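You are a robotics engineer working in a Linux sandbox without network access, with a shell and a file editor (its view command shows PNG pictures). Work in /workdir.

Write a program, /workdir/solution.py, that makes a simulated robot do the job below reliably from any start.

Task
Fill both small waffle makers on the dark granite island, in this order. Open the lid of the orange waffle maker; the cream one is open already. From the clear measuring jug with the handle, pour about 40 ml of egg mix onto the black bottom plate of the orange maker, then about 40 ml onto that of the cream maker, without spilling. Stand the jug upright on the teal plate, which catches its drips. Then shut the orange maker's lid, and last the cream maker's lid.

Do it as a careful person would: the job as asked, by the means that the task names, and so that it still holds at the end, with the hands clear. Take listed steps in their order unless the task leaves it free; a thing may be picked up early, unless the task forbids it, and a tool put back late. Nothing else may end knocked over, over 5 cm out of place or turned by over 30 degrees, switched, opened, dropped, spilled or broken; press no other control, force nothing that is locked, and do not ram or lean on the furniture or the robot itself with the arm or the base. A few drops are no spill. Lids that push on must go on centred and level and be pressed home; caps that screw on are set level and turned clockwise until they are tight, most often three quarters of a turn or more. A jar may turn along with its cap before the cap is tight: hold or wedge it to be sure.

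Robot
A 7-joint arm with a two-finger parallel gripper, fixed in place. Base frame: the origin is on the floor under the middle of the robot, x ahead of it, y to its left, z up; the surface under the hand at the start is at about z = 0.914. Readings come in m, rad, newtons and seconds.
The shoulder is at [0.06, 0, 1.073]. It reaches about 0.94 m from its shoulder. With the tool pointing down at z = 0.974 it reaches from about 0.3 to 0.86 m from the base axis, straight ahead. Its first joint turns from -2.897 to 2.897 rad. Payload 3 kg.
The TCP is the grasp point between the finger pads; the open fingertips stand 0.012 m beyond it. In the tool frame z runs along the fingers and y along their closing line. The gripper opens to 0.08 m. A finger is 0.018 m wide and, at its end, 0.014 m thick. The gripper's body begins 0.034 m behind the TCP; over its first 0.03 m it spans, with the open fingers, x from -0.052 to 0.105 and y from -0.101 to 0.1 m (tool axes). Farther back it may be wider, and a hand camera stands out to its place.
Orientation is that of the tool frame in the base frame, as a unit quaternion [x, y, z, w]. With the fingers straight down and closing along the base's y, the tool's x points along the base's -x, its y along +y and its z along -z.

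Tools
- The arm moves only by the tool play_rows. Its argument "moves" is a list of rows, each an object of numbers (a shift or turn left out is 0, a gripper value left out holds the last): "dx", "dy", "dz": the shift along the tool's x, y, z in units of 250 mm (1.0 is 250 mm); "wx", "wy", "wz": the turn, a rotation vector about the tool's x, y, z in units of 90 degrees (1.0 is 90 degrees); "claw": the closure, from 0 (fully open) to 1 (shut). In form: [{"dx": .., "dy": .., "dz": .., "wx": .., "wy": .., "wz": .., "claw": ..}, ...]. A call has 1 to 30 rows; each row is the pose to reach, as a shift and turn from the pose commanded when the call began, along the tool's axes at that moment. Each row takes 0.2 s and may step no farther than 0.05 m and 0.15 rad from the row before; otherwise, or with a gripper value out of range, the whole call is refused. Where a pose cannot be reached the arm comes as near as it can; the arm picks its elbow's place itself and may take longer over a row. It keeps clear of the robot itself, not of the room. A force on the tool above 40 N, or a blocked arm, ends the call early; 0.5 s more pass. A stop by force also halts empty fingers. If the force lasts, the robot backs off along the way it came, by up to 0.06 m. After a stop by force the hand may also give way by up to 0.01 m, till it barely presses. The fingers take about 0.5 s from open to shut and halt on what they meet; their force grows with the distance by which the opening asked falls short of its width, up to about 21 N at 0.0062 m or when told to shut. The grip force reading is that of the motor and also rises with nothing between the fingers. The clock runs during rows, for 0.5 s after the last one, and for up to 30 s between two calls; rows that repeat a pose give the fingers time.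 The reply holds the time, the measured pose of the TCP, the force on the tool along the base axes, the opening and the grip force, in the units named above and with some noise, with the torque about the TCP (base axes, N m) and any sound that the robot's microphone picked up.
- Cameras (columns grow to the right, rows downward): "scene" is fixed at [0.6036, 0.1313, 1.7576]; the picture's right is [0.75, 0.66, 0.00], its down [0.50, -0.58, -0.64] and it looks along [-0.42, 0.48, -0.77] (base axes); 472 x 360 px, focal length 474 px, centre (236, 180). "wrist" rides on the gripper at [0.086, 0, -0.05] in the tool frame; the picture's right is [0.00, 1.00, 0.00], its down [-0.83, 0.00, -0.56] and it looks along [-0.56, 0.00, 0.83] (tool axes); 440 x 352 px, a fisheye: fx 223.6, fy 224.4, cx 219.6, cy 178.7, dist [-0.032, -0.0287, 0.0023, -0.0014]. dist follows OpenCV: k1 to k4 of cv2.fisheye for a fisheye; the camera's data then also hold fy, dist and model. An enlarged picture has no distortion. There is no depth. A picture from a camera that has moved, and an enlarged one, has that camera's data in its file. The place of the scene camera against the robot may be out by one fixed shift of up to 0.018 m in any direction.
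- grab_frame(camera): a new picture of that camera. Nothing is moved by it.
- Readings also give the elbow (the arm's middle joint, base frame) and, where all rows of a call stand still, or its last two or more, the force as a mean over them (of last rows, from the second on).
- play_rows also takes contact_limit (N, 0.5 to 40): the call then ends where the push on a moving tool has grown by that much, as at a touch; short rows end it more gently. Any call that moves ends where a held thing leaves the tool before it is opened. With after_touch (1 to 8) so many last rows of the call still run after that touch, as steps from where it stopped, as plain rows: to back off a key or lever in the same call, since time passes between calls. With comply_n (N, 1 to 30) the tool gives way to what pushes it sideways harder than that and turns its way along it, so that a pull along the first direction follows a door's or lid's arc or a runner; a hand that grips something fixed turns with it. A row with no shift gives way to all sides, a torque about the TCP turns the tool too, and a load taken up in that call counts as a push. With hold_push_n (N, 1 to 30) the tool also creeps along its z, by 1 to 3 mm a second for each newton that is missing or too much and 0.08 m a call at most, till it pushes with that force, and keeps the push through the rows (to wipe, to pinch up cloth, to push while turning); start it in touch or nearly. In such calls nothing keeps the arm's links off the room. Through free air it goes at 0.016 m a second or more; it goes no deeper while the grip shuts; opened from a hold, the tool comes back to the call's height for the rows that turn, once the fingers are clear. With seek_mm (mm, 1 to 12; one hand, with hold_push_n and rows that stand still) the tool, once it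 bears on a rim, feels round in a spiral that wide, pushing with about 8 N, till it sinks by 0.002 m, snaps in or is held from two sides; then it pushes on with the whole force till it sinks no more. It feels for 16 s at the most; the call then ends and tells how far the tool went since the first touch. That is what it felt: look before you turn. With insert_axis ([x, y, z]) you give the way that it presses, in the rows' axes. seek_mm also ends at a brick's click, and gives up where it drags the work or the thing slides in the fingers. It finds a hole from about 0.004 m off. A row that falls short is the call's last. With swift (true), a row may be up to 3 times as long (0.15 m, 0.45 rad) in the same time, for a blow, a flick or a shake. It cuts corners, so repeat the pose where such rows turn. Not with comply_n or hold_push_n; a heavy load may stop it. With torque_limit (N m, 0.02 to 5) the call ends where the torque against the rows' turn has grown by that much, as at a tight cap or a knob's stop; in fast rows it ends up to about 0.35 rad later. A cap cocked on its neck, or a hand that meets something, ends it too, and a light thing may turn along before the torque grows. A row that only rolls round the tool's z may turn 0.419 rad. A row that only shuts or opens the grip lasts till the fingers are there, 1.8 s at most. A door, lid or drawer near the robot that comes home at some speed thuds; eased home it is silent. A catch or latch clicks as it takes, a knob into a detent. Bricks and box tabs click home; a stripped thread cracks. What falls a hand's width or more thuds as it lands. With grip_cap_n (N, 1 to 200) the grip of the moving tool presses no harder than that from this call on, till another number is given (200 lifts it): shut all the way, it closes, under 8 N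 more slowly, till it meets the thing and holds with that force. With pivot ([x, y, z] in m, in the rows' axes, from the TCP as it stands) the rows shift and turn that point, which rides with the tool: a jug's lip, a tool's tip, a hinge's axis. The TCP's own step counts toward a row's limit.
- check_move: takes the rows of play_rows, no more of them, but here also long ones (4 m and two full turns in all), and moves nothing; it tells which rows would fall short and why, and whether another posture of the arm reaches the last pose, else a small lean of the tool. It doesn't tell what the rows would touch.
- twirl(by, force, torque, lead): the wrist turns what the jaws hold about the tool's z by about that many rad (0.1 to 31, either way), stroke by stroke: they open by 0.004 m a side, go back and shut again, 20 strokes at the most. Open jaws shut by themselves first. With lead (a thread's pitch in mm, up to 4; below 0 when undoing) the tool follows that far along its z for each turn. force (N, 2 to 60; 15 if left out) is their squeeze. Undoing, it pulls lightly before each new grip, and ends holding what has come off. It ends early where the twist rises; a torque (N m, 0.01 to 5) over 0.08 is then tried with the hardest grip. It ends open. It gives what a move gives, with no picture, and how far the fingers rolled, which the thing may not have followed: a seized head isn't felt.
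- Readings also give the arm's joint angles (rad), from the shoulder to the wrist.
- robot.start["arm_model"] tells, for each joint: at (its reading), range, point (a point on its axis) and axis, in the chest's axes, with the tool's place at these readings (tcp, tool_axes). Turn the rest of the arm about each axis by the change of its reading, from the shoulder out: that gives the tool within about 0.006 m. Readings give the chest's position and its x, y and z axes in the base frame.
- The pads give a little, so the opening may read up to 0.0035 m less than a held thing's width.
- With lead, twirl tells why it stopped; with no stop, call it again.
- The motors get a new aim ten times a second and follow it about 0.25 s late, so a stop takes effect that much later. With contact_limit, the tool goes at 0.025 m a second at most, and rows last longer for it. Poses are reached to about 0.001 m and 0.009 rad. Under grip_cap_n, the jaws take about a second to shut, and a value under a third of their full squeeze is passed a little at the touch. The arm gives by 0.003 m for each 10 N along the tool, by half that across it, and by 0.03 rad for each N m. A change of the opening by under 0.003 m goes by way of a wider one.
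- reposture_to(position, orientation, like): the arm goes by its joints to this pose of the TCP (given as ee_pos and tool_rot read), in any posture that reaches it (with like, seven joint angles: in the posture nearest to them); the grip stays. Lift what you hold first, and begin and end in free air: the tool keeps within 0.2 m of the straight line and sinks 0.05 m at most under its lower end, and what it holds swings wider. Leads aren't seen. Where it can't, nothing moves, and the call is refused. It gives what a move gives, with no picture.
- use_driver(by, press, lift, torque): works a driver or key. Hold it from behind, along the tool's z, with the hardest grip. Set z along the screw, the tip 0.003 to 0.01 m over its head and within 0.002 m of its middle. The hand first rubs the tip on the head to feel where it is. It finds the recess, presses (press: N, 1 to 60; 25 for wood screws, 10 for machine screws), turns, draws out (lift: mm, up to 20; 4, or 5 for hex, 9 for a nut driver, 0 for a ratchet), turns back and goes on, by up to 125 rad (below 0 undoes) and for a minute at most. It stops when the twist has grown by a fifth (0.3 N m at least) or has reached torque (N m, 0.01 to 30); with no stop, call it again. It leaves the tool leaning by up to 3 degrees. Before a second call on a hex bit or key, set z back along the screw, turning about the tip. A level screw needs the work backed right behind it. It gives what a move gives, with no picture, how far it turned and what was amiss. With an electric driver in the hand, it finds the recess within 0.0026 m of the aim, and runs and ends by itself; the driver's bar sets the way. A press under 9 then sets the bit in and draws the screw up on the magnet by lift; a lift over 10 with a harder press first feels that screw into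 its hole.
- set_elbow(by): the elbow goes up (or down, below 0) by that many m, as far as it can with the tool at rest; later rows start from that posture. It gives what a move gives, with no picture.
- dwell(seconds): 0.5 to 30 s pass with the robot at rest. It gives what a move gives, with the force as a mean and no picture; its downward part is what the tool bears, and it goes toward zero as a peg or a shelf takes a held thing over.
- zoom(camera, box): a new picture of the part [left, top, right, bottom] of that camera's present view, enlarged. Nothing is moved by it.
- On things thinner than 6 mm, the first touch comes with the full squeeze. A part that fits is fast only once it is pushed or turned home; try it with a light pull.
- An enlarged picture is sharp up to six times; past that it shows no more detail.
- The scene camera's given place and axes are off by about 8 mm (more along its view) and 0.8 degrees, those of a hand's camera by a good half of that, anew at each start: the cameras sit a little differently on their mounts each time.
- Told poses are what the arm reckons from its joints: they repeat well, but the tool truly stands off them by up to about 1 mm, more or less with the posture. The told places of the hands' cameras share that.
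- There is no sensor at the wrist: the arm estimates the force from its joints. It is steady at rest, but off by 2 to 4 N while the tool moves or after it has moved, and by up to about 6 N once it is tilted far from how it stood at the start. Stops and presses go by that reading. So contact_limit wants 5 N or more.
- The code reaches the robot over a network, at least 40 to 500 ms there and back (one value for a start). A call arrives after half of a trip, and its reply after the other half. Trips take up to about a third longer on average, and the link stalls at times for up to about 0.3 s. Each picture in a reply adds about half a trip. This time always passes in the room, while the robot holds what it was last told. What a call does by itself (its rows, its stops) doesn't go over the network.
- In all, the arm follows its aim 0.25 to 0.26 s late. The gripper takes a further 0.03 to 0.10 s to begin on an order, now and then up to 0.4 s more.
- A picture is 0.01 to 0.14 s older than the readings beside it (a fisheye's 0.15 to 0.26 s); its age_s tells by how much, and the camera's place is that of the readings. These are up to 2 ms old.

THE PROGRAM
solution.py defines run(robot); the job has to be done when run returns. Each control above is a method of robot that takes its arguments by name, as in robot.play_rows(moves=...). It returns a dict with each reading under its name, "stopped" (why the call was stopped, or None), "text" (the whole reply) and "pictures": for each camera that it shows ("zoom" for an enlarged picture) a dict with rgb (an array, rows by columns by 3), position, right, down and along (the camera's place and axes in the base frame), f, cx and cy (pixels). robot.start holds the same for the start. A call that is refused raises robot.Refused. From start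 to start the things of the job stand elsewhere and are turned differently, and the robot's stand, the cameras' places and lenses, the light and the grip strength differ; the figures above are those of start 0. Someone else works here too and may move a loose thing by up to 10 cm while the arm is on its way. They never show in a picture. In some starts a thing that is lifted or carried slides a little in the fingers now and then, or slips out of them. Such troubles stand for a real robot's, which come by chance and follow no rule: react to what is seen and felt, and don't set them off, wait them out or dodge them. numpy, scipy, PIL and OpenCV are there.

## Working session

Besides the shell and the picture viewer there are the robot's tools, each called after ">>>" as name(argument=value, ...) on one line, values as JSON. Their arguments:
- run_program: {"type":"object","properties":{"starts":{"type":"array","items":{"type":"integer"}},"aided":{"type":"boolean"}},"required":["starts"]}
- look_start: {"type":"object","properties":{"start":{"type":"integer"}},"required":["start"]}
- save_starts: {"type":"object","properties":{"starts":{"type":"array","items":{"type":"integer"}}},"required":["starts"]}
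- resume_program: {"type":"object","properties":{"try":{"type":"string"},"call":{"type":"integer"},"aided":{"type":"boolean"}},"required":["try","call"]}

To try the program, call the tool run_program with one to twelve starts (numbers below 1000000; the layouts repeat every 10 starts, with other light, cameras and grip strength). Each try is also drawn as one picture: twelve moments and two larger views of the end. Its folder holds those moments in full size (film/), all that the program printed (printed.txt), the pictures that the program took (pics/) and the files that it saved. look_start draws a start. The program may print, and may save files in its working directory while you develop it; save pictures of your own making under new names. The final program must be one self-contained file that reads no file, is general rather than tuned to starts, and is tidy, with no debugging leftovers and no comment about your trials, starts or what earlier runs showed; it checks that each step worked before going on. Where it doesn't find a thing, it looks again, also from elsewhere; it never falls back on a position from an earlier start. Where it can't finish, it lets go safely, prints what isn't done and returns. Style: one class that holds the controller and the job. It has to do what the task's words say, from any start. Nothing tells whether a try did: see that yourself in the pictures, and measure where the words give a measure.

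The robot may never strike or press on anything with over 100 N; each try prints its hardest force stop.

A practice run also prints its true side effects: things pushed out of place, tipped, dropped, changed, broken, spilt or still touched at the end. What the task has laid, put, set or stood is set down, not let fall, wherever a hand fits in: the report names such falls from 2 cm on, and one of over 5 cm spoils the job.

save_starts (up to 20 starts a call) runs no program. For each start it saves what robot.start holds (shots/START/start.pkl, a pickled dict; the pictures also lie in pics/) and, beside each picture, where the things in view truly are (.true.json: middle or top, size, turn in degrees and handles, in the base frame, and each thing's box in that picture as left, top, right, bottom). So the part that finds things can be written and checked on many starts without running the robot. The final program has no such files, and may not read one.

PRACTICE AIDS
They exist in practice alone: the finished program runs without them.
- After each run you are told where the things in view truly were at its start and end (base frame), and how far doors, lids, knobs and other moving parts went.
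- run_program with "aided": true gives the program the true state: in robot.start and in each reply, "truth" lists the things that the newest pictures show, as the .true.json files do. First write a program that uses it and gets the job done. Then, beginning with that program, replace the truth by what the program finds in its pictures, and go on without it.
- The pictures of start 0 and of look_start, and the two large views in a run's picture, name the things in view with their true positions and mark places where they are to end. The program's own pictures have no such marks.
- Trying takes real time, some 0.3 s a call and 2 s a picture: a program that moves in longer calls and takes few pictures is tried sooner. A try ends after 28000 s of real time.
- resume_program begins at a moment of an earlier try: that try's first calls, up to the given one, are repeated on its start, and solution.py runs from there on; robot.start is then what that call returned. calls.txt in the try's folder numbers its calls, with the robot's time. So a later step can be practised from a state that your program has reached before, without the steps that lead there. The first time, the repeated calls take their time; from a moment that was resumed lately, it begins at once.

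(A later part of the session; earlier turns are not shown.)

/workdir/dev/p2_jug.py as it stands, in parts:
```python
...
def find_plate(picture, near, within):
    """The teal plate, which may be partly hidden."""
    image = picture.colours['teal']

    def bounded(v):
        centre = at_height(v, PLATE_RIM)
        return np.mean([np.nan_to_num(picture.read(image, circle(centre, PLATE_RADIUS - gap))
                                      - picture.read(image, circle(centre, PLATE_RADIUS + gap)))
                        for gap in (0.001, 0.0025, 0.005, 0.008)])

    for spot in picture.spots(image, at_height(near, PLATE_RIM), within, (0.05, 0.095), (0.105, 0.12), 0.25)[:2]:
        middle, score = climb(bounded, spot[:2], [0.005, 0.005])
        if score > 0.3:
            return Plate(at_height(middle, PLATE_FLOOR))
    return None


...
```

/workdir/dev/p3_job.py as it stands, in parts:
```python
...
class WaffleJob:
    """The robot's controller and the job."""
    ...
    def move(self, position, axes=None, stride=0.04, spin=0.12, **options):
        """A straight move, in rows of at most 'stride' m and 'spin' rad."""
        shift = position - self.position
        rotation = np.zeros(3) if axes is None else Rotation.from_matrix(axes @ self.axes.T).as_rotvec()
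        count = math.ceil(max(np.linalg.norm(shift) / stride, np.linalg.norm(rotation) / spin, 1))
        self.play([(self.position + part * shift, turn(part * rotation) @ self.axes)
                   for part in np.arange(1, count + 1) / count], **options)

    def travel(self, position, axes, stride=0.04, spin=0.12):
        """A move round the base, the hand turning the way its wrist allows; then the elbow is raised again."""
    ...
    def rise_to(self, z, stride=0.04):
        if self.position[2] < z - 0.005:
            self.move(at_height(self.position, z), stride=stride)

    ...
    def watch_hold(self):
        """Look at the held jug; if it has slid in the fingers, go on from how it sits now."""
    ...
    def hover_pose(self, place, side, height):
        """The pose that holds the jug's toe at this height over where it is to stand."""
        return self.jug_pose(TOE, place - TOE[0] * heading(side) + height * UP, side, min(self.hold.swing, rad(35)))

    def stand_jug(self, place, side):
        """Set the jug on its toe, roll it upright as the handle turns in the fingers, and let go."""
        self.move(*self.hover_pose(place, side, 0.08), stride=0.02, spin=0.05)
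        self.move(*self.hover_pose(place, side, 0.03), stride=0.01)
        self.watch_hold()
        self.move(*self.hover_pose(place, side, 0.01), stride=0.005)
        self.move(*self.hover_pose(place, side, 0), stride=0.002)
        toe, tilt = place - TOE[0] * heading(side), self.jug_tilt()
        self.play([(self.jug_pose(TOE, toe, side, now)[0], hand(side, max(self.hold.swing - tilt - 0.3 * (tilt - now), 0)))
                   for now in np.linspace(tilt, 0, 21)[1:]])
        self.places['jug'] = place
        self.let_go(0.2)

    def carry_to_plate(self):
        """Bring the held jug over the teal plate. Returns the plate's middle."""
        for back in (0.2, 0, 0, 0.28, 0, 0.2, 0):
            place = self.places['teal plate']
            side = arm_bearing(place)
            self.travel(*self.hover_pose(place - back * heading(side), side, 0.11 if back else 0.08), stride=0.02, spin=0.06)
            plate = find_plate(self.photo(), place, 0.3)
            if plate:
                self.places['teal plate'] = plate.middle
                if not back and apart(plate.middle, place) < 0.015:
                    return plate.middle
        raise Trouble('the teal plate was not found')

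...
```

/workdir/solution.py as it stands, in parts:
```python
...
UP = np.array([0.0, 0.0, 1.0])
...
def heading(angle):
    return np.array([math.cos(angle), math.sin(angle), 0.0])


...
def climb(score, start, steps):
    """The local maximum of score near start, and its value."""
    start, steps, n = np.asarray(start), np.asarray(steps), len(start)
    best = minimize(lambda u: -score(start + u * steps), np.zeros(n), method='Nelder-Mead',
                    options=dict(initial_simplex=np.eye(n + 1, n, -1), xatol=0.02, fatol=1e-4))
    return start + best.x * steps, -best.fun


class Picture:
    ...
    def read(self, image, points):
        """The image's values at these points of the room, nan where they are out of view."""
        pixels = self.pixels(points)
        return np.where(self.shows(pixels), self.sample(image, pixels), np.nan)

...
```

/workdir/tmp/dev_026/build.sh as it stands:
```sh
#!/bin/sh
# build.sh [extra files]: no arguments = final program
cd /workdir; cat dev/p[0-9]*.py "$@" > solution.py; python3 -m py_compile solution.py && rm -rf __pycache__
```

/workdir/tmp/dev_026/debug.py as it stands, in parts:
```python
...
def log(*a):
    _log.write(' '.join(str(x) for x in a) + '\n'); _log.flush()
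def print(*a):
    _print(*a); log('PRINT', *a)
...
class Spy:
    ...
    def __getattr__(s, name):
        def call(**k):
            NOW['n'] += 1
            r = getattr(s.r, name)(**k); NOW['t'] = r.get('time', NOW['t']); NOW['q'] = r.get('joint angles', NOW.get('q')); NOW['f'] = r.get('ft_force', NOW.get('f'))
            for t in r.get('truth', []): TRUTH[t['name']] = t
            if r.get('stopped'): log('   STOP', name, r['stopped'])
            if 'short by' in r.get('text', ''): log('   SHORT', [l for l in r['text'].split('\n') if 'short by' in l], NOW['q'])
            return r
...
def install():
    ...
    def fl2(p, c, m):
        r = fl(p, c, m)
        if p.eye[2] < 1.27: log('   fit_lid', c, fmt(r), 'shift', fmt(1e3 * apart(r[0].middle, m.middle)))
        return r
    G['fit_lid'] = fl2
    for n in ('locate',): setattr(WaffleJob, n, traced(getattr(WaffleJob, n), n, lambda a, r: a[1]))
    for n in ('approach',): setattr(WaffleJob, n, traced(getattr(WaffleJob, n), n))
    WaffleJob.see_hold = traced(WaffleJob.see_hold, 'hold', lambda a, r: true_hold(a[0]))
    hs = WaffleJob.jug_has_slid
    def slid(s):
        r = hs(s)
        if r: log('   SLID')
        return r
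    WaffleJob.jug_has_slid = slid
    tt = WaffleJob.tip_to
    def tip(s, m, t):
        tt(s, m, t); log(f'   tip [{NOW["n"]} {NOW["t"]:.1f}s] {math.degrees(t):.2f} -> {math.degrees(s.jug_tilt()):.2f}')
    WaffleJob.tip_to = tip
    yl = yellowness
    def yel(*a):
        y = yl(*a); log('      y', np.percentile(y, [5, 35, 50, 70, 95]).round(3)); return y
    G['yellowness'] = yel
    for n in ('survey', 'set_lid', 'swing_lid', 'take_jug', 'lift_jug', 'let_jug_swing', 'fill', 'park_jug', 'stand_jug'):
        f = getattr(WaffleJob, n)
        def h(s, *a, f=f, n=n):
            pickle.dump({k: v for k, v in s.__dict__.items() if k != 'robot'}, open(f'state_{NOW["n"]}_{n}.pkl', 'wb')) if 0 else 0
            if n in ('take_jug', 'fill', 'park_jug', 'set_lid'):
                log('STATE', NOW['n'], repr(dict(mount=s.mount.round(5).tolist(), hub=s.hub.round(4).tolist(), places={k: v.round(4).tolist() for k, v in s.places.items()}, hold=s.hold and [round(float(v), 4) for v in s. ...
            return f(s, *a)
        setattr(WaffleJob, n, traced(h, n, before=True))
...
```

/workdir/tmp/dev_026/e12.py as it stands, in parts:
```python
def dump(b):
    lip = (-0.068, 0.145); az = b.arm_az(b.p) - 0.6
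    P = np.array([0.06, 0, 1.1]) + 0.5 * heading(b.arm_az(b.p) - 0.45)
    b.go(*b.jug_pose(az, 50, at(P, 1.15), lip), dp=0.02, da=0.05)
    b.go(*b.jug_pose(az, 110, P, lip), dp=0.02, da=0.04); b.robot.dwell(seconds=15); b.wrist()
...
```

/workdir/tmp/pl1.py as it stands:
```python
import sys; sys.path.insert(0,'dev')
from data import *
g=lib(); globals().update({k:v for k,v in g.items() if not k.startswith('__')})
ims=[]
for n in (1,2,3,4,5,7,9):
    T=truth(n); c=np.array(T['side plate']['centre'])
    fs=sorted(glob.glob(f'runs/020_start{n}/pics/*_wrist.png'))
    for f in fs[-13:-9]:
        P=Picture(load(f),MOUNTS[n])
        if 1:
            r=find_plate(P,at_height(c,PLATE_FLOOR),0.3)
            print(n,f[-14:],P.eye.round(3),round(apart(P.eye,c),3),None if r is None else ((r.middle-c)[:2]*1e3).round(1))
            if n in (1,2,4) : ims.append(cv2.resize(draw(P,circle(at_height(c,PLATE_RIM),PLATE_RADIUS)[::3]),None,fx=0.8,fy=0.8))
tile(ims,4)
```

```bash
cd /workdir; python3 - <<'E'
import re
p='dev/p2_jug.py'; s=open(p).read()
s=s.replace("""within, (0.05, 0.095), (0.105, 0.12), 0.25)[:2]:
        middle, score = climb(bounded, spot[:2], [0.005, 0.005])
        if score > 0.3:""","""within, (0.07, 0.095), (0.105, 0.12), 0.1)[:3]:
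        middle, score = climb(bounded, spot[:2], [0.005, 0.005])
        if score > 0.25:""")
open(p,'w').write(s)
p='dev/p3_job.py'; s=open(p).read()
s=s.replace("""        self.move(*self.hover_pose(place, side, 0.08), stride=0.02, spin=0.05)
        self.move(*self.hover_pose(place, side, 0.03), stride=0.01)
        self.watch_hold()""","""        self.move(*self.hover_pose(place, side, 0.03), stride=0.015, spin=0.05)
        self.watch_hold()""")
s=s.replace("""            self.travel(*self.hover_pose(place - back * heading(side), side, 0.11 if back else 0.08), stride=0.02, spin=0.06)
""","""            position, axes = self.hover_pose(place - back * heading(side), side, 0.11 if back else 0.08)
            self.rise_to(position[2], stride=0.02)
            self.travel(position, axes, stride=0.02, spin=0.06)
            if not back:
                self.move(position - 0.045 * UP, stride=0.015)
""")
open(p,'w').write(s)
p='dev/debug.py'; s=open(p).read()
s=s.replace("""    hs = WaffleJob.jug_has_slid
    def slid(s):
        r = hs(s)
        if r: log('   SLID')
        return r
    WaffleJob.jug_has_slid = slid
""","""    gr = WaffleJob.grip
    def grip(s, c, **k):
        gr(s, c, **k)
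        if c == 1: log(f'   grip [{NOW["n"]}]', k, 'gap', round(s.gap, 4), 'force', NOW.get('g'))
    WaffleJob.grip = grip
""")
s=s.replace("NOW['f'] = r.get('ft_force', NOW.get('f'))","NOW['f'] = r.get('ft_force', NOW.get('f')); NOW['g'] = r.get('grip_force', NOW.get('g'))")
s=s.replace("('survey', 'set_lid', 'swing_lid', 'take_jug', 'lift_jug', 'let_jug_swing', 'fill', 'park_jug', 'stand_jug')","('survey', 'set_lid', 'swing_lid', 'take_jug', 'lift_jug', 'let_jug_swing', 'fill', 'top_up', 'park_jug', 'stand_jug', 'leave_safely')")
s=s.replace("""            pickle.dump({k: v for k, v in s.__dict__.items() if k != 'robot'}, open(f'state_{NOW["n"]}_{n}.pkl', 'wb')) if 0 else 0
""","")
s=s.replace("hold=s.hold and [round(float(v), 4) for v in s.hold])))","hold=s.hold and [round(float(v), 4) for v in s.hold], spent=round(float(s.spent_tilt), 4), makers={k: [m.middle.round(4).tolist(), round(float(m.front), 4), round(m.lid, 4)] for k, m in s.makers.items()})))")
open(p,'w').write(s)
E
dev/build.sh dev/debug.py && python3 tmp/pl1.py | grep -c None; python3 -c "
import ast,sys
src=open('/workdir/solution.py').read()
exec(compile(src.replace(\"open('log.txt', 'w')\",'sys.stdout'),'s','exec')); install(); print('ok')"; python3 -m pyflakes solution.py 2>&1 | head
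```

```text
2
ok
PRINT ok
python3.13: No module named pyflakes
```

```bash
cd /workdir; cat > tmp/names.py <<'E'
"""poor man's pyflakes: undefined globals, unused top-level names, unknown self attributes"""
import ast, sys, builtins, symtable, re
src=open(sys.argv[1] if len(sys.argv)>1 else '/workdir/solution.py').read()
top=symtable.symtable(src,'s','exec'); defined={s.get_name() for s in top.get_symbols() if s.is_assigned() or s.is_imported()}
used=set()
def walk(t):
    for s in t.get_symbols():
        if s.is_referenced() and (s.is_global() or t is top):
            used.add(s.get_name())
            if s.get_name() not in defined and not hasattr(builtins,s.get_name()): print('undefined',s.get_name(),'in',t.get_name())
        if t is not top and t.get_type()=='function' and s.is_local() and not s.is_referenced() and not s.get_name().startswith(('_','.')) and not any(s.get_name() in c.get_frees() for c in t.get_children() if c.get_type()=='function'): print('unused local',s.get_name(),'in',t.get_name())
    for c in t.get_children(): walk(c)
walk(top); print('unused',defined-used)
for c in ast.parse(src).body:
    if isinstance(c,ast.ClassDef):
        have={f.name for f in c.body if isinstance(f,ast.FunctionDef)}|{n.attr for n in ast.walk(c) if isinstance(n,ast.Attribute) and isinstance(n.ctx,ast.Store)}
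        need={n.attr for n in ast.walk(c) if isinstance(n,ast.Attribute) and isinstance(n.value,ast.Name) and n.value.id=='self'}
        print(c.name,'missing',need-have,'unused',{h for h in have if len(re.findall(r'\.'+h+r'\b',src))==0})
E
cat dev/p[0-9]*.py > tmp/f.py; python3 tmp/names.py tmp/f.py
```

```text
unused local self in sample
unused local radius in spots
unused local middle in calibrate_mount
unused local reach in calibrate_mount
unused local pictures in calibrate_mount
unused local m in gaps
unused local views in gaps
unused local maker in find_shut_maker
unused local centre in bounded
unused local expected in fit_hold
unused local slides in fit_hold
unused local curve in genexpr
unused local last in locate
unused local lift in survey
unused local toe in stand_jug
unused {'run'}
Picture missing set() unused {'__init__'}
Hold missing {'swing', 'out', 'up'} unused set()
Trouble missing set() unused set()
Touch missing set() unused set()
WaffleJob missing set() unused {'__init__'}
```

>>> run_program(starts=[10,11,12,13,14,15,16,17,18,19], aided=true)

```text
start 10: the program ran to its end; ended at 785 s after 423 calls; force stops 0; side effects: none; picture: runs/027_start10/film.png
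truly, at the start (base frame, m): orange waffle maker lid middle [0.475, 0.513, 0.981], turned to -0.0 degrees (shut 0.0, open 102.0); measuring jug middle [0.09, 0.441, 0.986], turned 162.0 degrees; orange waffle maker middle [0.481, 0.522, 0.942], turned -126.0 degrees; cream waffle maker middle [0.371, 0.595, 0.943], turned -120.0 degrees; side plate middle [0.22, 0.795, 0.924], turned 180.0 degrees; cream waffle maker lid middle [0.417, 0.676, 1.035], turned to 102.0 degrees (shut 0.0, open 102.0); blender cup middle [-0.122, 0.542, 1.195], turned -176.0 degrees; blender lid middle [-0.122, 0.542, 1.107], turned -176.0 degrees; pulse key middle [-0.079, 0.432, 1.016], slid to -0.0 (shut 0.0, open 0.002); blend key middle [-0.114, 0.43, 1.016], slid to -0.0 (shut 0.0, open 0.002); power key middle [-0.15, 0.427, 1.016], slid to -0.0 (shut 0.0, open 0.002); blender base middle [-0.125, 0.521, 1.02], turned -176.0 degrees; square white bowl middle [0.08, 0.635, 0.945], turned -172.0 degrees
truly, at the end (base frame, m): orange waffle maker lid middle [0.475, 0.512, 0.981], turned to -0.0 degrees (shut 0.0, open 102.0); measuring jug middle [0.214, 0.768, 0.993], turned -102.0 degrees; orange waffle maker middle [0.482, 0.522, 0.942], turned -127.0 degrees; cream waffle maker middle [0.37, 0.593, 0.942], turned -120.0 degrees; side plate middle [0.22, 0.795, 0.924], turned 180.0 degrees; cream waffle maker lid middle [0.364, 0.583, 0.981], turned to -0.0 degrees (shut 0.0, open 102.0); green pinch bowl middle [0.25, 0.525, 0.935], turned -180.0 degrees; white pinch bowl middle [0.247, 0.628, 0.935], turned 180.0 degrees
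truly, parts that move: orange waffle maker lid turns from 0 (shut) to 102 (open) degrees: -0 at the start, -0 to 102 on the way, -0 at the end; cream waffle maker lid turns from 0 (shut) to 102 (open) degrees: 102 at the start, -0 to 102 on the way, -0 at the end; pulse key slides from 0 (shut) to 2 (open) mm: -0 at the start, -0 to -0 on the way, -0 at the end; blend key slides from 0 (shut) to 2 (open) mm: -0 at the start, -0 to -0 on the way, -0 at the end; power key slides from 0 (shut) to 2 (open) mm: -0 at the start, -0 to -0 on the way, -0 at the end
Trying the jug again: a move was stopped: stopped in row 5: the force on the tool changed by as much as was asked; the commanded pose now lies on the row's line, as far along as the tool got
Putting the jug back: it sits badly in the fingers.
The jug has slid in the fingers.
The jug has slid in the fingers.
The jug has slid in the fingers.
The orange maker holds about 42 ml.
The jug has slid in the fingers.
The jug has slid in the fingers.
The jug has slid in the fingers.
The cream maker holds about 41 ml.
Both makers are filled and shut, and the jug stands on the teal plate.

start 11: the program ran to its end; ended at 390 s after 284 calls; force stops 0; side effects: white bowl tipped; jug tipped; spilled 110 ml or g; white bowl was pushed out of place; jug was dropped, not set down; something was spilt; picture: runs/027_start11/film.png
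truly, at the start (base frame, m): orange waffle maker lid middle [0.698, 0.027, 0.981], turned to -0.0 degrees (shut 0.0, open 102.0); measuring jug middle [0.393, 0.244, 0.986], turned 135.0 degrees; orange waffle maker middle [0.71, 0.029, 0.942], turned -171.0 degrees; cream waffle maker middle [0.683, 0.159, 0.943], turned -165.0 degrees; side plate middle [0.769, 0.436, 0.924], turned 50.0 degrees; cream waffle maker lid middle [0.773, 0.183, 1.035], turned to 102.0 degrees (shut 0.0, open 102.0); green pinch bowl middle [0.548, 0.195, 0.935], turned 135.0 degrees
truly, at the end (base frame, m): orange waffle maker lid middle [0.803, 0.038, 1.035], turned to 102.0 degrees (shut 0.0, open 102.0); measuring jug middle [0.64, 0.337, 0.991], turned 114.0 degrees; orange waffle maker middle [0.71, 0.031, 0.943], turned -175.0 degrees; cream waffle maker middle [0.683, 0.159, 0.943], turned -165.0 degrees; side plate middle [0.771, 0.437, 0.924], turned 49.0 degrees; cream waffle maker lid middle [0.773, 0.183, 1.035], turned to 102.0 degrees (shut 0.0, open 102.0)
truly, parts that move: orange waffle maker lid turns from 0 (shut) to 102 (open) degrees: -0 at the start, -0 to 102 on the way, 102 at the end; cream waffle maker lid turns from 0 (shut) to 102 (open) degrees: 102 at the start, 102 to 102 on the way, 102 at the end; pulse key slides from 0 (shut) to 2 (open) mm: -0 at the start, -0 to -0 on the way, -0 at the end; blend key slides from 0 (shut) to 2 (open) mm: -0 at the start, -0 to -0 on the way, -0 at the end; power key slides from 0 (shut) to 2 (open) mm: -0 at the start, -0 to -0 on the way, -0 at the end
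The jug has slid in the fingers.
The jug has slid in the fingers.
The jug has slid in the fingers.
Going on afresh with the orange maker: the jug sits badly in the fingers
Trying to stand the jug again: a move was stopped: stopped in row 14: the held thing left the tool; the commanded pose is now the measured one
Stopped: the jug was not found. Not done: fill the orange maker; fill the cream maker; stand the jug on the teal plate; shut the orange lid; shut the cream lid.

start 12: the program ran to its end; ended at 504 s after 317 calls; force stops 0; side effects: none; picture: runs/027_start12/film.png
truly, at the start (base frame, m): orange waffle maker lid middle [0.424, 0.463, 0.981], turned to -0.0 degrees (shut 0.0, open 102.0); measuring jug middle [0.055, 0.4, 0.986], turned 180.0 degrees; orange waffle maker middle [0.431, 0.472, 0.942], turned -126.0 degrees; cream waffle maker middle [0.32, 0.545, 0.943], turned -120.0 degrees; side plate middle [0.195, 0.84, 0.924], turned 96.0 degrees; cream waffle maker lid middle [0.367, 0.626, 1.035], turned to 102.0 degrees (shut 0.0, open 102.0)
truly, at the end (base frame, m): orange waffle maker lid middle [0.423, 0.463, 0.981], turned to -0.0 degrees (shut 0.0, open 102.0); measuring jug middle [0.192, 0.823, 0.993], turned -99.0 degrees; orange waffle maker middle [0.431, 0.472, 0.942], turned -127.0 degrees; cream waffle maker middle [0.319, 0.544, 0.942], turned -121.0 degrees; side plate middle [0.195, 0.84, 0.924], turned 96.0 degrees; cream waffle maker lid middle [0.313, 0.534, 0.981], turned to -0.0 degrees (shut 0.0, open 102.0); green pinch bowl middle [0.2, 0.475, 0.935], turned -180.0 degrees; white pinch bowl middle [0.197, 0.578, 0.935], turned 180.0 degrees
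truly, parts that move: orange waffle maker lid turns from 0 (shut) to 102 (open) degrees: -0 at the start, -0 to 102 on the way, -0 at the end; cream waffle maker lid turns from 0 (shut) to 102 (open) degrees: 102 at the start, -0 to 102 on the way, -0 at the end; pulse key slides from 0 (shut) to 2 (open) mm: -0 at the start, -0 to -0 on the way, -0 at the end; blend key slides from 0 (shut) to 2 (open) mm: -0 at the start, -0 to -0 on the way, -0 at the end; power key slides from 0 (shut) to 2 (open) mm: -0 at the start, -0 to -0 on the way, -0 at the end
The orange maker holds about 44 ml.
The cream maker holds about 43 ml.
Both makers are filled and shut, and the jug stands on the teal plate.

start 13: the program ran to its end; ended at 491 s after 285 calls; force stops 0; side effects: none; picture: runs/027_start13/film.png
truly, at the start (base frame, m): orange waffle maker lid middle [0.425, 0.513, 0.981], turned to -0.0 degrees (shut 0.0, open 102.0); measuring jug middle [0.056, 0.45, 0.986], turned 180.0 degrees; orange waffle maker middle [0.431, 0.522, 0.942], turned -126.0 degrees; cream waffle maker middle [0.321, 0.595, 0.943], turned -120.0 degrees; side plate middle [0.215, 0.858, 0.924], turned -178.0 degrees; cream waffle maker lid middle [0.367, 0.676, 1.035], turned to 102.0 degrees (shut 0.0, open 102.0); blender cup middle [-0.172, 0.542, 1.195], turned -176.0 degrees; blender lid middle [-0.172, 0.542, 1.107], turned -176.0 degrees; pulse key middle [-0.129, 0.432, 1.016], slid to -0.0 (shut 0.0, open 0.002); blend key middle [-0.164, 0.43, 1.016], slid to -0.0 (shut 0.0, open 0.002); power key middle [-0.2, 0.427, 1.016], slid to -0.0 (shut 0.0, open 0.002); blender base middle [-0.175, 0.521, 1.02], turned -176.0 degrees; square white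 bowl middle [0.03, 0.635, 0.945], turned -172.0 degrees; green pinch bowl middle [0.2, 0.525, 0.935], turned -180.0 degrees; white pinch bowl middle [0.197, 0.628, 0.935], turned 180.0 degrees
truly, at the end (base frame, m): orange waffle maker lid middle [0.422, 0.513, 0.981], turned to -0.0 degrees (shut 0.0, open 102.0); measuring jug middle [0.212, 0.841, 0.993], turned -100.0 degrees; orange waffle maker middle [0.429, 0.522, 0.942], turned -126.0 degrees; cream waffle maker middle [0.319, 0.594, 0.942], turned -119.0 degrees; side plate middle [0.215, 0.858, 0.924], turned -178.0 degrees; cream waffle maker lid middle [0.313, 0.583, 0.981], turned to -0.0 degrees (shut 0.0, open 102.0); green pinch bowl middle [0.2, 0.525, 0.935], turned -180.0 degrees; white pinch bowl middle [0.197, 0.628, 0.935], turned 180.0 degrees
truly, parts that move: orange waffle maker lid turns from 0 (shut) to 102 (open) degrees: -0 at the start, -0 to 102 on the way, -0 at the end; cream waffle maker lid turns from 0 (shut) to 102 (open) degrees: 102 at the start, -0 to 102 on the way, -0 at the end; pulse key slides from 0 (shut) to 2 (open) mm: -0 at the start, -0 to -0 on the way, -0 at the end; blend key slides from 0 (shut) to 2 (open) mm: -0 at the start, -0 to -0 on the way, -0 at the end; power key slides from 0 (shut) to 2 (open) mm: -0 at the start, -0 to -0 on the way, -0 at the end
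The orange maker holds about 43 ml.
The cream maker holds about 38 ml.
Both makers are filled and shut, and the jug stands on the teal plate.

start 14: the program ran to its end; ended at 390 s after 273 calls; force stops 0; side effects: none; picture: runs/027_start14/film.png
truly, at the start (base frame, m): orange waffle maker lid middle [0.474, 0.413, 0.981], turned to -0.0 degrees (shut 0.0, open 102.0); measuring jug middle [0.08, 0.334, 0.986], turned 179.0 degrees; orange waffle maker middle [0.481, 0.422, 0.942], turned -126.0 degrees; cream waffle maker middle [0.37, 0.495, 0.943], turned -120.0 degrees; side plate middle [0.22, 0.695, 0.924], turned -180.0 degrees; cream waffle maker lid middle [0.417, 0.576, 1.035], turned to 102.0 degrees (shut 0.0, open 102.0)
truly, at the end (base frame, m): orange waffle maker lid middle [0.472, 0.411, 0.981], turned to -0.0 degrees (shut 0.0, open 102.0); measuring jug middle [0.22, 0.683, 0.993], turned -103.0 degrees; orange waffle maker middle [0.478, 0.421, 0.942], turned -122.0 degrees; cream waffle maker middle [0.371, 0.493, 0.942], turned -120.0 degrees; side plate middle [0.22, 0.695, 0.924], turned -180.0 degrees; cream waffle maker lid middle [0.365, 0.483, 0.981], turned to -0.0 degrees (shut 0.0, open 102.0); green pinch bowl middle [0.25, 0.425, 0.935], turned -180.0 degrees; white pinch bowl middle [0.247, 0.528, 0.935], turned 180.0 degrees
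truly, parts that move: orange waffle maker lid turns from 0 (shut) to 102 (open) degrees: -0 at the start, -0 to 102 on the way, -0 at the end; cream waffle maker lid turns from 0 (shut) to 102 (open) degrees: 102 at the start, -0 to 102 on the way, -0 at the end; pulse key slides from 0 (shut) to 2 (open) mm: -0 at the start, -0 to -0 on the way, -0 at the end; blend key slides from 0 (shut) to 2 (open) mm: -0 at the start, -0 to -0 on the way, -0 at the end; power key slides from 0 (shut) to 2 (open) mm: -0 at the start, -0 to -0 on the way, -0 at the end
The orange maker holds about 39 ml.
The cream maker holds about 41 ml.
Both makers are filled and shut, and the jug stands on the teal plate.

start 15: the program ran to its end; ended at 440 s after 302 calls; force stops 0; side effects: none; picture: runs/027_start15/film.png
truly, at the start (base frame, m): orange waffle maker lid middle [0.474, 0.413, 0.981], turned to -0.0 degrees (shut 0.0, open 102.0); measuring jug middle [0.09, 0.327, 0.986], turned 165.0 degrees; orange waffle maker middle [0.481, 0.422, 0.942], turned -126.0 degrees; cream waffle maker middle [0.37, 0.495, 0.943], turned -120.0 degrees; side plate middle [0.22, 0.695, 0.924], turned -180.0 degrees; cream waffle maker lid middle [0.417, 0.576, 1.035], turned to 102.0 degrees (shut 0.0, open 102.0)
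truly, at the end (base frame, m): orange waffle maker lid middle [0.471, 0.414, 0.981], turned to -0.0 degrees (shut 0.0, open 102.0); measuring jug middle [0.22, 0.686, 0.993], turned -103.0 degrees; orange waffle maker middle [0.478, 0.423, 0.942], turned -129.0 degrees; cream waffle maker middle [0.368, 0.494, 0.942], turned -119.0 degrees; side plate middle [0.22, 0.695, 0.924], turned -180.0 degrees; cream waffle maker lid middle [0.363, 0.484, 0.981], turned to -0.0 degrees (shut 0.0, open 102.0); green pinch bowl middle [0.25, 0.425, 0.935], turned -180.0 degrees; white pinch bowl middle [0.247, 0.528, 0.935], turned 180.0 degrees
truly, parts that move: orange waffle maker lid turns from 0 (shut) to 102 (open) degrees: -0 at the start, -0 to 102 on the way, -0 at the end; cream waffle maker lid turns from 0 (shut) to 102 (open) degrees: 102 at the start, -0 to 102 on the way, -0 at the end; pulse key slides from 0 (shut) to 2 (open) mm: -0 at the start, -0 to -0 on the way, -0 at the end; blend key slides from 0 (shut) to 2 (open) mm: -0 at the start, -0 to -0 on the way, -0 at the end; power key slides from 0 (shut) to 2 (open) mm: -0 at the start, -0 to -0 on the way, -0 at the end
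The orange maker holds about 40 ml.
The cream maker holds about 43 ml.
Both makers are filled and shut, and the jug stands on the teal plate.

start 16: the program ran to its end; ended at 211 s after 135 calls; force stops 0; side effects: jug tipped; spilled 96 ml or g; something was spilt; picture: runs/027_start16/film.png
truly, at the start (base frame, m): orange waffle maker lid middle [0.424, 0.513, 0.981], turned to -0.0 degrees (shut 0.0, open 102.0); measuring jug middle [0.03, 0.434, 0.986], turned -98.0 degrees; orange waffle maker middle [0.431, 0.522, 0.942], turned -126.0 degrees; cream waffle maker middle [0.32, 0.595, 0.943], turned -120.0 degrees; side plate middle [0.17, 0.795, 0.924], turned -180.0 degrees; cream waffle maker lid middle [0.367, 0.676, 1.035], turned to 102.0 degrees (shut 0.0, open 102.0); blender cup middle [-0.172, 0.542, 1.195], turned -176.0 degrees; blender lid middle [-0.172, 0.542, 1.107], turned -176.0 degrees; pulse key middle [-0.129, 0.432, 1.016], slid to -0.0 (shut 0.0, open 0.002); blend key middle [-0.165, 0.43, 1.016], slid to -0.0 (shut 0.0, open 0.002); blender base middle [-0.175, 0.521, 1.02], turned -176.0 degrees; power key middle [-0.201, 0.427, 1.016], slid to -0.0 (shut 0.0, open 0.002); square white bowl middle [0.03, 0.635, 0.945], turned -172.0 degrees; green pinch bowl middle [0.2, 0.525, 0.935], turned -180.0 degrees; white pinch bowl middle [0.197, 0.628, 0.935], turned 180.0 degrees
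truly, at the end (base frame, m): orange waffle maker lid middle [0.491, 0.596, 1.035], turned to 102.0 degrees (shut 0.0, open 102.0); measuring jug middle [0.801, 0.162, 0.048], turned 60.0 degrees; orange waffle maker middle [0.431, 0.525, 0.943], turned -130.0 degrees; cream waffle maker middle [0.32, 0.595, 0.943], turned -120.0 degrees; side plate middle [0.17, 0.795, 0.924], turned -180.0 degrees; cream waffle maker lid middle [0.367, 0.676, 1.035], turned to 102.0 degrees (shut 0.0, open 102.0); green pinch bowl middle [0.2, 0.525, 0.935], turned -180.0 degrees; pulse key middle [-0.129, 0.432, 1.016], slid to -0.0 (shut 0.0, open 0.002); white pinch bowl middle [0.197, 0.628, 0.935], turned 180.0 degrees; square white bowl middle [0.03, 0.635, 0.945], turned -172.0 degrees; blend key middle [-0.165, 0.43, 1.016], slid to -0.0 (shut 0.0, open 0.002); power key middle [-0.201, 0.427, 1.016], slid to -0.0 (shut 0.0, open 0.002); blender base middle [-0.175, 0.521, 1.02], turned -176.0 degrees
truly, parts that move: orange waffle maker lid turns from 0 (shut) to 102 (open) degrees: -0 at the start, -0 to 102 on the way, 102 at the end; cream waffle maker lid turns from 0 (shut) to 102 (open) degrees: 102 at the start, 102 to 102 on the way, 102 at the end; pulse key slides from 0 (shut) to 2 (open) mm: -0 at the start, -0 to -0 on the way, -0 at the end; blend key slides from 0 (shut) to 2 (open) mm: -0 at the start, -0 to -0 on the way, -0 at the end; power key slides from 0 (shut) to 2 (open) mm: -0 at the start, -0 to -0 on the way, -0 at the end
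Going on afresh with the orange maker: the jug does not swing in the fingers
Trying to stand the jug again: the arm fell short of a pose
Trying to stand the jug again: the arm fell short of a pose
Trying to stand the jug again: the arm fell short of a pose
Trying to stand the jug again: the arm fell short of a pose
Stopped: the jug could not be stood on the plate. Not done: fill the orange maker; fill the cream maker; stand the jug on the teal plate; shut the orange lid; shut the cream lid.
The jug has slid in the fingers.

start 17: the program ran to its end; ended at 148 s after 99 calls; force stops 0; side effects: jug tipped; spilled 74 ml or g; jug is still touched; something was spilt; picture: runs/027_start17/film.png
truly, at the start (base frame, m): orange waffle maker lid middle [0.627, 0.027, 0.981], turned to -0.0 degrees (shut 0.0, open 102.0); measuring jug middle [0.322, 0.244, 0.986], turned 135.0 degrees; orange waffle maker middle [0.639, 0.029, 0.942], turned -171.0 degrees; cream waffle maker middle [0.612, 0.159, 0.943], turned -165.0 degrees; side plate middle [0.724, 0.46, 0.924], turned 132.0 degrees; cream waffle maker lid middle [0.702, 0.183, 1.035], turned to 102.0 degrees (shut 0.0, open 102.0); blender cup middle [0.226, 0.47, 1.195], turned 139.0 degrees; blender lid middle [0.226, 0.47, 1.107], turned 139.0 degrees; pulse key middle [0.179, 0.361, 1.016], slid to -0.0 (shut 0.0, open 0.002); blend key middle [0.152, 0.385, 1.016], slid to -0.0 (shut 0.0, open 0.002); power key middle [0.125, 0.409, 1.016], slid to -0.0 (shut 0.0, open 0.002); blender base middle [0.209, 0.456, 1.02], turned 139.0 degrees; square white bowl middle [0.435, 0.392, 0.945], turned 143.0 degrees; green pinch bowl middle [0.477, 0.195, 0.935], turned 135.0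 degrees
truly, at the end (base frame, m): orange waffle maker lid middle [0.732, 0.043, 1.035], turned to 102.0 degrees (shut 0.0, open 102.0); measuring jug middle [0.639, 0.404, 1.097], turned -145.0 degrees; orange waffle maker middle [0.639, 0.03, 0.943], turned -172.0 degrees; cream waffle maker middle [0.612, 0.159, 0.943], turned -165.0 degrees; side plate middle [0.724, 0.46, 0.924], turned 132.0 degrees; cream waffle maker lid middle [0.702, 0.183, 1.035], turned to 102.0 degrees (shut 0.0, open 102.0); fork middle [0.564, 0.508, 0.925], turned -137.0 degrees; white pinch bowl middle [0.548, 0.269, 0.935], turned 135.0 degrees; square white bowl middle [0.435, 0.392, 0.945], turned 143.0 degrees; cream waffle maker cord middle [0.815, 0.261, 0.919]; green pinch bowl middle [0.477, 0.195, 0.935], turned 135.0 degrees; black measuring spoon middle [0.597, 0.719, 0.919], turned 135.0 degrees; orange waffle maker cord middle [0.821, 0.137, 0.919]; blender cup middle [0.226, 0.47, 1.195], turned 139.0 degrees
truly, parts that move: orange waffle maker lid turns from 0 (shut) to 102 (open) degrees: -0 at the start, -0 to 102 on the way, 102 at the end; cream waffle maker lid turns from 0 (shut) to 102 (open) degrees: 102 at the start, 102 to 102 on the way, 102 at the end; pulse key slides from 0 (shut) to 2 (open) mm: -0 at the start, -0 to -0 on the way, -0 at the end; blend key slides from 0 (shut) to 2 (open) mm: -0 at the start, -0 to -0 on the way, -0 at the end; power key slides from 0 (shut) to 2 (open) mm: -0 at the start, -0 to -0 on the way, -0 at the end
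Going on afresh with the orange maker: the jug cannot be seen in the hand
Trying to stand the jug again: the arm fell short of a pose
Trying to stand the jug again: the arm fell short of a pose
Trying to stand the jug again: the arm fell short of a pose
Trying to stand the jug again: the arm fell short of a pose
Stopped: the jug could not be stood on the plate. Not done: fill the orange maker; fill the cream maker; stand the jug on the teal plate; shut the orange lid; shut the cream lid.
The hand could not be drawn clear: the arm fell short of a pose

start 18: the program ran to its end; ended at 514 s after 350 calls; force stops 0; side effects: none; picture: runs/027_start18/film.png
truly, at the start (base frame, m): orange waffle maker lid middle [0.424, 0.463, 0.981], turned to -0.0 degrees (shut 0.0, open 102.0); measuring jug middle [0.055, 0.38, 0.986], turned -5.0 degrees; orange waffle maker middle [0.431, 0.472, 0.942], turned -126.0 degrees; cream waffle maker middle [0.32, 0.545, 0.943], turned -120.0 degrees; side plate middle [0.17, 0.745, 0.924], turned -180.0 degrees; cream waffle maker lid middle [0.367, 0.626, 1.035], turned to 102.0 degrees (shut 0.0, open 102.0); blender cup middle [-0.172, 0.492, 1.195], turned -176.0 degrees; green pinch bowl middle [0.2, 0.475, 0.935], turned -180.0 degrees; white pinch bowl middle [0.197, 0.578, 0.935], turned 180.0 degrees
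truly, at the end (base frame, m): orange waffle maker lid middle [0.487, 0.547, 1.035], turned to 102.0 degrees (shut 0.0, open 102.0); measuring jug middle [0.173, 0.754, 0.994], turned -99.0 degrees; orange waffle maker middle [0.431, 0.472, 0.943], turned -127.0 degrees; cream waffle maker middle [0.32, 0.545, 0.943], turned -120.0 degrees; side plate middle [0.17, 0.745, 0.924], turned -180.0 degrees; cream waffle maker lid middle [0.367, 0.626, 1.035], turned to 102.0 degrees (shut 0.0, open 102.0); white pinch bowl middle [0.197, 0.578, 0.935], turned 180.0 degrees; fork middle [0.04, 0.758, 0.925], turned -92.0 degrees; square white bowl middle [0.03, 0.585, 0.945], turned -172.0 degrees; cream waffle maker cord middle [0.392, 0.761, 0.919]; green pinch bowl middle [0.2, 0.475, 0.935], turned -180.0 degrees; blender cup middle [-0.172, 0.492, 1.195], turned -176.0 degrees; orange waffle maker cord middle [0.483, 0.677, 0.919]; black measuring spoon middle [-0.086, 0.93, 0.919], turned 180.0 degrees
truly, parts that move: orange waffle maker lid turns from 0 (shut) to 102 (open) degrees: -0 at the start, -0 to 102 on the way, 102 at the end; cream waffle maker lid turns from 0 (shut) to 102 (open) degrees: 102 at the start, 102 to 102 on the way, 102 at the end; pulse key slides from 0 (shut) to 2 (open) mm: -0 at the start, -0 to -0 on the way, -0 at the end; blend key slides from 0 (shut) to 2 (open) mm: -0 at the start, -0 to -0 on the way, -0 at the end; power key slides from 0 (shut) to 2 (open) mm: -0 at the start, -0 to -0 on the way, -0 at the end
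The orange maker holds about 41 ml.
The jug has slid in the fingers.
The jug has slid in the fingers.
The jug has slid in the fingers.
The jug has slid in the fingers.
Going on afresh with the cream maker: the jug sits badly in the fingers
Putting the jug back: it sits badly in the fingers.
The jug has slid in the fingers.
Trying the jug again: the arm fell short of a pose
Going on afresh with the cream maker: the arm fell short of a pose
Stopped: the arm fell short of a pose. Not done: fill the cream maker; stand the jug on the teal plate; shut the orange lid; shut the cream lid.
The hand could not be drawn clear: the arm fell short of a pose

start 19: the program ran to its end; ended at 501 s after 327 calls; force stops 0; side effects: none; picture: runs/027_start19/film.png
truly, at the start (base frame, m): orange waffle maker lid middle [0.474, 0.413, 0.981], turned to -0.0 degrees (shut 0.0, open 102.0); measuring jug middle [0.097, 0.361, 0.986], turned 0.0 degrees; orange waffle maker middle [0.481, 0.422, 0.942], turned -126.0 degrees; cream waffle maker middle [0.37, 0.495, 0.943], turned -120.0 degrees; side plate middle [0.22, 0.695, 0.924], turned -180.0 degrees; cream waffle maker lid middle [0.417, 0.576, 1.035], turned to 102.0 degrees (shut 0.0, open 102.0); green pinch bowl middle [0.25, 0.425, 0.935], turned -180.0 degrees; white pinch bowl middle [0.247, 0.528, 0.935], turned 180.0 degrees
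truly, at the end (base frame, m): orange waffle maker lid middle [0.473, 0.413, 0.981], turned to -0.0 degrees (shut 0.0, open 102.0); measuring jug middle [0.219, 0.686, 0.993], turned -103.0 degrees; orange waffle maker middle [0.48, 0.422, 0.942], turned -128.0 degrees; cream waffle maker middle [0.369, 0.494, 0.942], turned -120.0 degrees; side plate middle [0.22, 0.695, 0.924], turned -180.0 degrees; cream waffle maker lid middle [0.363, 0.483, 0.981], turned to -0.0 degrees (shut 0.0, open 102.0); green pinch bowl middle [0.25, 0.425, 0.935], turned -180.0 degrees; white pinch bowl middle [0.247, 0.528, 0.935], turned 180.0 degrees
truly, parts that move: orange waffle maker lid turns from 0 (shut) to 102 (open) degrees: -0 at the start, -0 to 102 on the way, -0 at the end; cream waffle maker lid turns from 0 (shut) to 102 (open) degrees: 102 at the start, -0 to 102 on the way, -0 at the end; pulse key slides from 0 (shut) to 2 (open) mm: -0 at the start, -0 to -0 on the way, -0 at the end; blend key slides from 0 (shut) to 2 (open) mm: -0 at the start, -0 to -0 on the way, -0 at the end; power key slides from 0 (shut) to 2 (open) mm: -0 at the start, -0 to -0 on the way, -0 at the end
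The orange maker holds about 39 ml.
The jug has slid in the fingers.
Going on afresh with the cream maker: the level on the plate cannot be read
The cream maker holds about 38 ml.
The jug has slid in the fingers.
Both makers are filled and shut, and the jug stands on the teal plate.
```

```bash
cd /workdir; for n in 11 16 17; do echo == $n; grep -v "STATE\|   y \|find_plate\|fit_lid\|calibrate" runs/027_start$n/log.txt | sed -n '/take_jug/,$p' | cut -c1-200; done
```

```text
== 11
[49 63s] > take_jug (.)
[54 68s] fit_jug Jug(0.4036,0.2346,133.7) 
[54 68s] locate Jug(0.4036,0.2346,133.7) jug
[54 68s] > lift_jug (. Jug(0.4036,0.2346,133.7) 0.000)
[60 75s] fit_jug Jug(0.4010,0.2320,133.9) 
   grip [64] {'grip_cap_n': 200} gap 0.022 force 42.3
[68 92s] hold Hold(1.3,0.0926,0.1154) true Hold(0.7,0.0925,0.1190)
[68 92s] > let_jug_swing (.)
   grip [74] {'grip_cap_n': 20} gap 0.022 force 20.8
[77 107s] hold Hold(61.4,0.0899,0.1236) true Hold(63.1,0.0917,0.1226)
[80 110s] hold Hold(72.7,0.0891,0.1224) true Hold(74.9,0.0917,0.1227)
[83 114s] hold Hold(82.1,0.0889,0.1212) true Hold(82.3,0.0921,0.1228)
   grip [85] {'grip_cap_n': 200} gap 0.022 force 41.4
[87 118s] hold Hold(82.1,0.0888,0.1214) true Hold(82.2,0.0922,0.1233)
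[90 122s] hold Hold(82.3,0.0882,0.1206) true Hold(81.9,0.0918,0.1233)
[97 130s] hold Hold(82.1,0.0884,0.1208) true Hold(82.1,0.0919,0.1236)
[99 133s] approach Maker(0.6986,0.0263,-176.5,lid 102) 
   tip [101 135.9s] 61.00 -> 60.96
   tip [103 137.2s] 63.00 -> 63.24
   tip [106 139.9s] 64.24 -> 64.12
   tip [109 142.6s] 65.12 -> 65.40
   tip [112 145.3s] 66.40 -> 66.22
   tip [115 148.0s] 67.22 -> 67.31
   tip [118 150.7s] 68.31 -> 68.25
   tip [121 153.4s] 69.25 -> 69.12
   tip [124 156.2s] 70.12 -> 70.29
   tip [127 158.7s] 70.79 -> 70.81
[129 160s] > top_up (. Maker(0.6986,0.0263,-176.5,lid 102))
[134 168s] read_volume 14.589 
[136 170s] hold Hold(81.5,0.0892,0.1225) true Hold(82.0,0.0916,0.1232)
   tip [137 173.4s] 70.31 -> 70.00
   tip [139 174.7s] 72.31 -> 72.47
[145 188s] read_volume 35.847 
[147 189s] hold Hold(81.4,0.0897,0.1227) true Hold(81.3,0.0913,0.1243)
   tip [148 192.6s] 70.72 -> 70.76
   tip [150 193.9s] 72.72 -> 73.00
[156 207s] read_volume 35.599 
[158 208s] hold Hold(77.8,0.0917,0.1237) true Hold(77.9,0.0938,0.1250)
PRINT The jug has slid in the fingers.
   tip [159 212.1s] 69.27 -> 69.15
   tip [161 213.5s] 71.27 -> 71.03
[167 226s] read_volume 35.600 
[169 227s] hold Hold(75.6,0.0956,0.1262) true Hold(76.0,0.0976,0.1274)
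PRINT The jug has slid in the fingers.
   tip [170 230.9s] 67.32 -> 67.33
   tip [172 232.2s] 69.32 -> 69.18
[178 245s] read_volume 35.741 
[180 246s] hold Hold(74.2,0.0986,0.1287) true Hold(74.6,0.1008,0.1296)
   tip [181 249.6s] 67.44 -> 66.75
   tip [183 251.1s] 69.44 -> 69.75
[189 264s] read_volume 36.060 
[191 265s] hold Hold(73.7,0.0994,0.1301) true Hold(74.4,0.1007,0.1299)
   tip [192 268.7s] 67.99 -> 67.77
   tip [194 270.1s] 69.99 -> 69.88
[200 283s] read_volume 35.822 
[202 284s] hold Hold(74.1,0.0986,0.1289) true Hold(74.8,0.1013,0.1291)
   tip [203 287.6s] 68.13 -> 68.22
   tip [205 288.9s] 70.13 -> 69.94
[211 301s] read_volume 35.934 
[213 303s] hold Hold(73.7,0.0993,0.1303) true Hold(75.0,0.1005,0.1290)
   tip [214 306.3s] 68.19 -> 68.22
   tip [216 307.7s] 70.19 -> 69.98
[222 320s] read_volume 30.901 
[224 322s] hold Hold(69.5,0.1038,0.1364) true Hold(71.8,0.1036,0.1316)
PRINT The jug has slid in the fingers.
[224] top_up TROUBLE the jug sits badly in the fingers
PRINT Going on afresh with the orange maker: the jug sits badly in the fingers
[224 322s] > park_jug (.)
   STOP play_rows stopped in row 14: the held thing left the tool; the commanded pose is now the measured one
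PRINT Trying to stand the jug again: a move was stopped: stopped in row 14: the held thing left the tool; the commanded pose is now the measured one
[235 336s] fit_jug None 
[240 340s] fit_jug None 
[245 345s] fit_jug None 
[250 350s] fit_jug None 
[255 356s] fit_jug None 
[261 364s] fit_jug None 
[262 364s] fit_jug None 
[263 364s] fit_jug None 
[269 374s] fit_jug None 
[270 374s] fit_jug None 
[271 374s] fit_jug None 
[272 374s] fit_jug None 
[278 385s] fit_jug None 
[279 385s] fit_jug None 
[280 385s] fit_jug None 
[281 385s] fit_jug None 
[281] locate TROUBLE the jug was not found
[281] park_jug TROUBLE the jug was not found
[281] fill TROUBLE the jug was not found
PRINT Stopped: the jug was not found. Not done: fill the orange maker; fill the cream maker; stand the jug on the teal plate; shut the orange lid; shut the cream lid.
[281 385s] > leave_safely (.)
END 284 calls 390.0 s; cpu 16
== 16
[50 71s] > take_jug (.)
[55 77s] fit_jug Jug(0.0318,0.4486,-99.1) 
[55 77s] locate Jug(0.0318,0.4486,-99.1) jug
[55 77s] > lift_jug (. Jug(0.0318,0.4486,-99.1) 0.000)
[61 86s] fit_jug Jug(0.0353,0.4468,-99.1) 
   grip [65] {'grip_cap_n': 200} gap 0.0221 force 34.5
[69 103s] hold Hold(2.2,0.0805,0.1280) true Hold(7.0,0.0915,0.1187)
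[69 103s] > let_jug_swing (.)
   grip [75] {'grip_cap_n': 20} gap 0.0218 force 20.9
[78 120s] hold Hold(43.3,0.0961,0.1553) true Hold(65.1,0.0925,0.1223)
   grip [80] {'grip_cap_n': 16.0} gap 0.0221 force 17.0
[85 128s] hold Hold(43.7,0.0934,0.1480) true Hold(78.9,0.0913,0.1238)
   grip [87] {'grip_cap_n': 12.8} gap 0.0221 force 13.7
[89 132s] hold Hold(45.0,0.0950,0.1431) true Hold(81.8,0.0918,0.1242)
   grip [91] {'grip_cap_n': 10.240000000000002} gap 0.0221 force 10.1
[93 137s] hold Hold(44.9,0.0950,0.1442) true Hold(85.0,0.0920,0.1241)
   grip [95] {'grip_cap_n': 8.192000000000002} gap 0.0221 force 10.5
[97 142s] hold Hold(44.8,0.0951,0.1456) true Hold(85.0,0.0920,0.1241)
   grip [99] {'grip_cap_n': 6.553600000000002} gap 0.0221 force 6.8
[101 147s] hold Hold(45.0,0.0944,0.1449) true Hold(87.9,0.0919,0.1245)
   grip [103] {'grip_cap_n': 200} gap 0.0218 force 33.6
[105 151s] hold Hold(44.7,0.0941,0.1462) true Hold(88.8,0.0927,0.1236)
[105] let_jug_swing TROUBLE the jug does not swing in the fingers
[105] take_jug TROUBLE the jug does not swing in the fingers
PRINT Going on afresh with the orange maker: the jug does not swing in the fingers
[105 151s] > park_jug (.)
   SHORT ['out of reach, approached as far as the arm can: row 8 (row 8: the arm is stretched; short by 0.015 m and 0.0 rad)'] [1.471, 0.857, -0.159, 0.452, 0.129, 1.667, -3.166]
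PRINT Trying to stand the jug again: the arm fell short of a pose
   SHORT ['out of reach, approached as far as the arm can: row 1 (row 1: the arm is stretched; short by 0.01 m and 0.0 rad)'] [1.473, 0.85, -0.159, 0.463, 0.126, 1.663, -3.168]
PRINT Trying to stand the jug again: the arm fell short of a pose
   SHORT ['out of reach, approached as far as the arm can: row 1 (row 1: the arm is stretched; short by 0.008 m and 0.0 rad)'] [1.47, 0.829, -0.145, 0.492, 0.12, 1.653, -3.166]
PRINT Trying to stand the jug again: the arm fell short of a pose
   SHORT ['out of reach, approached as far as the arm can: row 1 (row 1: the arm is stretched; short by 0.017 m and 0.0 rad)'] [1.471, 0.82, -0.138, 0.503, 0.101, 1.649, -3.164]
PRINT Trying to stand the jug again: the arm fell short of a pose
[119] park_jug TROUBLE the jug could not be stood on the plate
[119] fill TROUBLE the jug could not be stood on the plate
PRINT Stopped: the jug could not be stood on the plate. Not done: fill the orange maker; fill the cream maker; stand the jug on the teal plate; shut the orange lid; shut the cream lid.
[119 172s] > leave_safely (.)
[125 193s] > stand_jug (. [0.0663 0.4545 0.914 ] 2.721)
[128 196s] hold Hold(42.6,0.0962,0.1854) true Hold(87.7,0.0921,0.1246)
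PRINT The jug has slid in the fingers.
END 135 calls 210.4 s; cpu 12
== 17
[49 70s] > take_jug (.)
[54 75s] fit_jug Jug(0.3326,0.2347,135.9) 
[54 75s] locate Jug(0.3326,0.2347,135.9) jug
[54 75s] > lift_jug (. Jug(0.3326,0.2347,135.9) 0.000)
[60 84s] fit_jug Jug(0.3356,0.2340,135.7) 
   grip [64] {'grip_cap_n': 200} gap 0.0218 force 26.3
[68 101s] hold Hold(11.0,0.0892,0.1157) true Hold(12.0,0.0898,0.1197)
[68 101s] > let_jug_swing (.)
   grip [74] {'grip_cap_n': 20} gap 0.0218 force 26.2
[77 117s] hold Hold(27.4,0.0893,0.1118) true Hold(62.8,0.1037,0.0666)
   grip [79] {'grip_cap_n': 16.0} gap 0.0218 force 17.4
[88] hold TROUBLE the jug cannot be seen in the hand
[88] let_jug_swing TROUBLE the jug cannot be seen in the hand
[88] take_jug TROUBLE the jug cannot be seen in the hand
PRINT Going on afresh with the orange maker: the jug cannot be seen in the hand
[88 130s] > park_jug (.)
   SHORT ['out of reach, approached as far as the arm can: row 9 (row 9: the arm is stretched; short by 0.007 m and 0.0 rad)'] [0.663, 0.934, -0.215, 0.377, 0.176, 1.834, -3.176]
PRINT Trying to stand the jug again: the arm fell short of a pose
   SHORT ['out of reach, approached as far as the arm can: row 1 (row 1: the arm is stretched; short by 0.007 m and 0.0 rad)'] [0.658, 0.923, -0.195, 0.384, 0.159, 1.836, -3.175]
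PRINT Trying to stand the jug again: the arm fell short of a pose
   SHORT ['out of reach, approached as far as the arm can: row 1 (row 1: the arm is stretched; short by 0.006 m and 0.0 rad)'] [0.667, 0.88, -0.194, 0.461, 0.15, 1.806, -3.18]
PRINT Trying to stand the jug again: the arm fell short of a pose
   SHORT ['out of reach, approached as far as the arm can: row 1 (row 1: the arm is stretched; short by 0.006 m and 0.0 rad)'] [0.661, 0.888, -0.185, 0.44, 0.145, 1.819, -3.176]
PRINT Trying to stand the jug again: the arm fell short of a pose
[98] park_jug TROUBLE the jug could not be stood on the plate
[98] fill TROUBLE the jug could not be stood on the plate
PRINT Stopped: the jug could not be stood on the plate. Not done: fill the orange maker; fill the cream maker; stand the jug on the teal plate; shut the orange lid; shut the cream lid.
[98 147s] > leave_safely (.)
   SHORT ['out of reach, approached as far as the arm can: row 1 (row 1: the arm is stretched; short by 0.011 m and 0.0 rad)'] [0.66, 0.862, -0.161, 0.476, 0.122, 1.801, -3.175]
[99] leave_safely TROUBLE the arm fell short of a pose
PRINT The hand could not be drawn clear: the arm fell short of a pose
END 99 calls 148.1 s; cpu 8
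```

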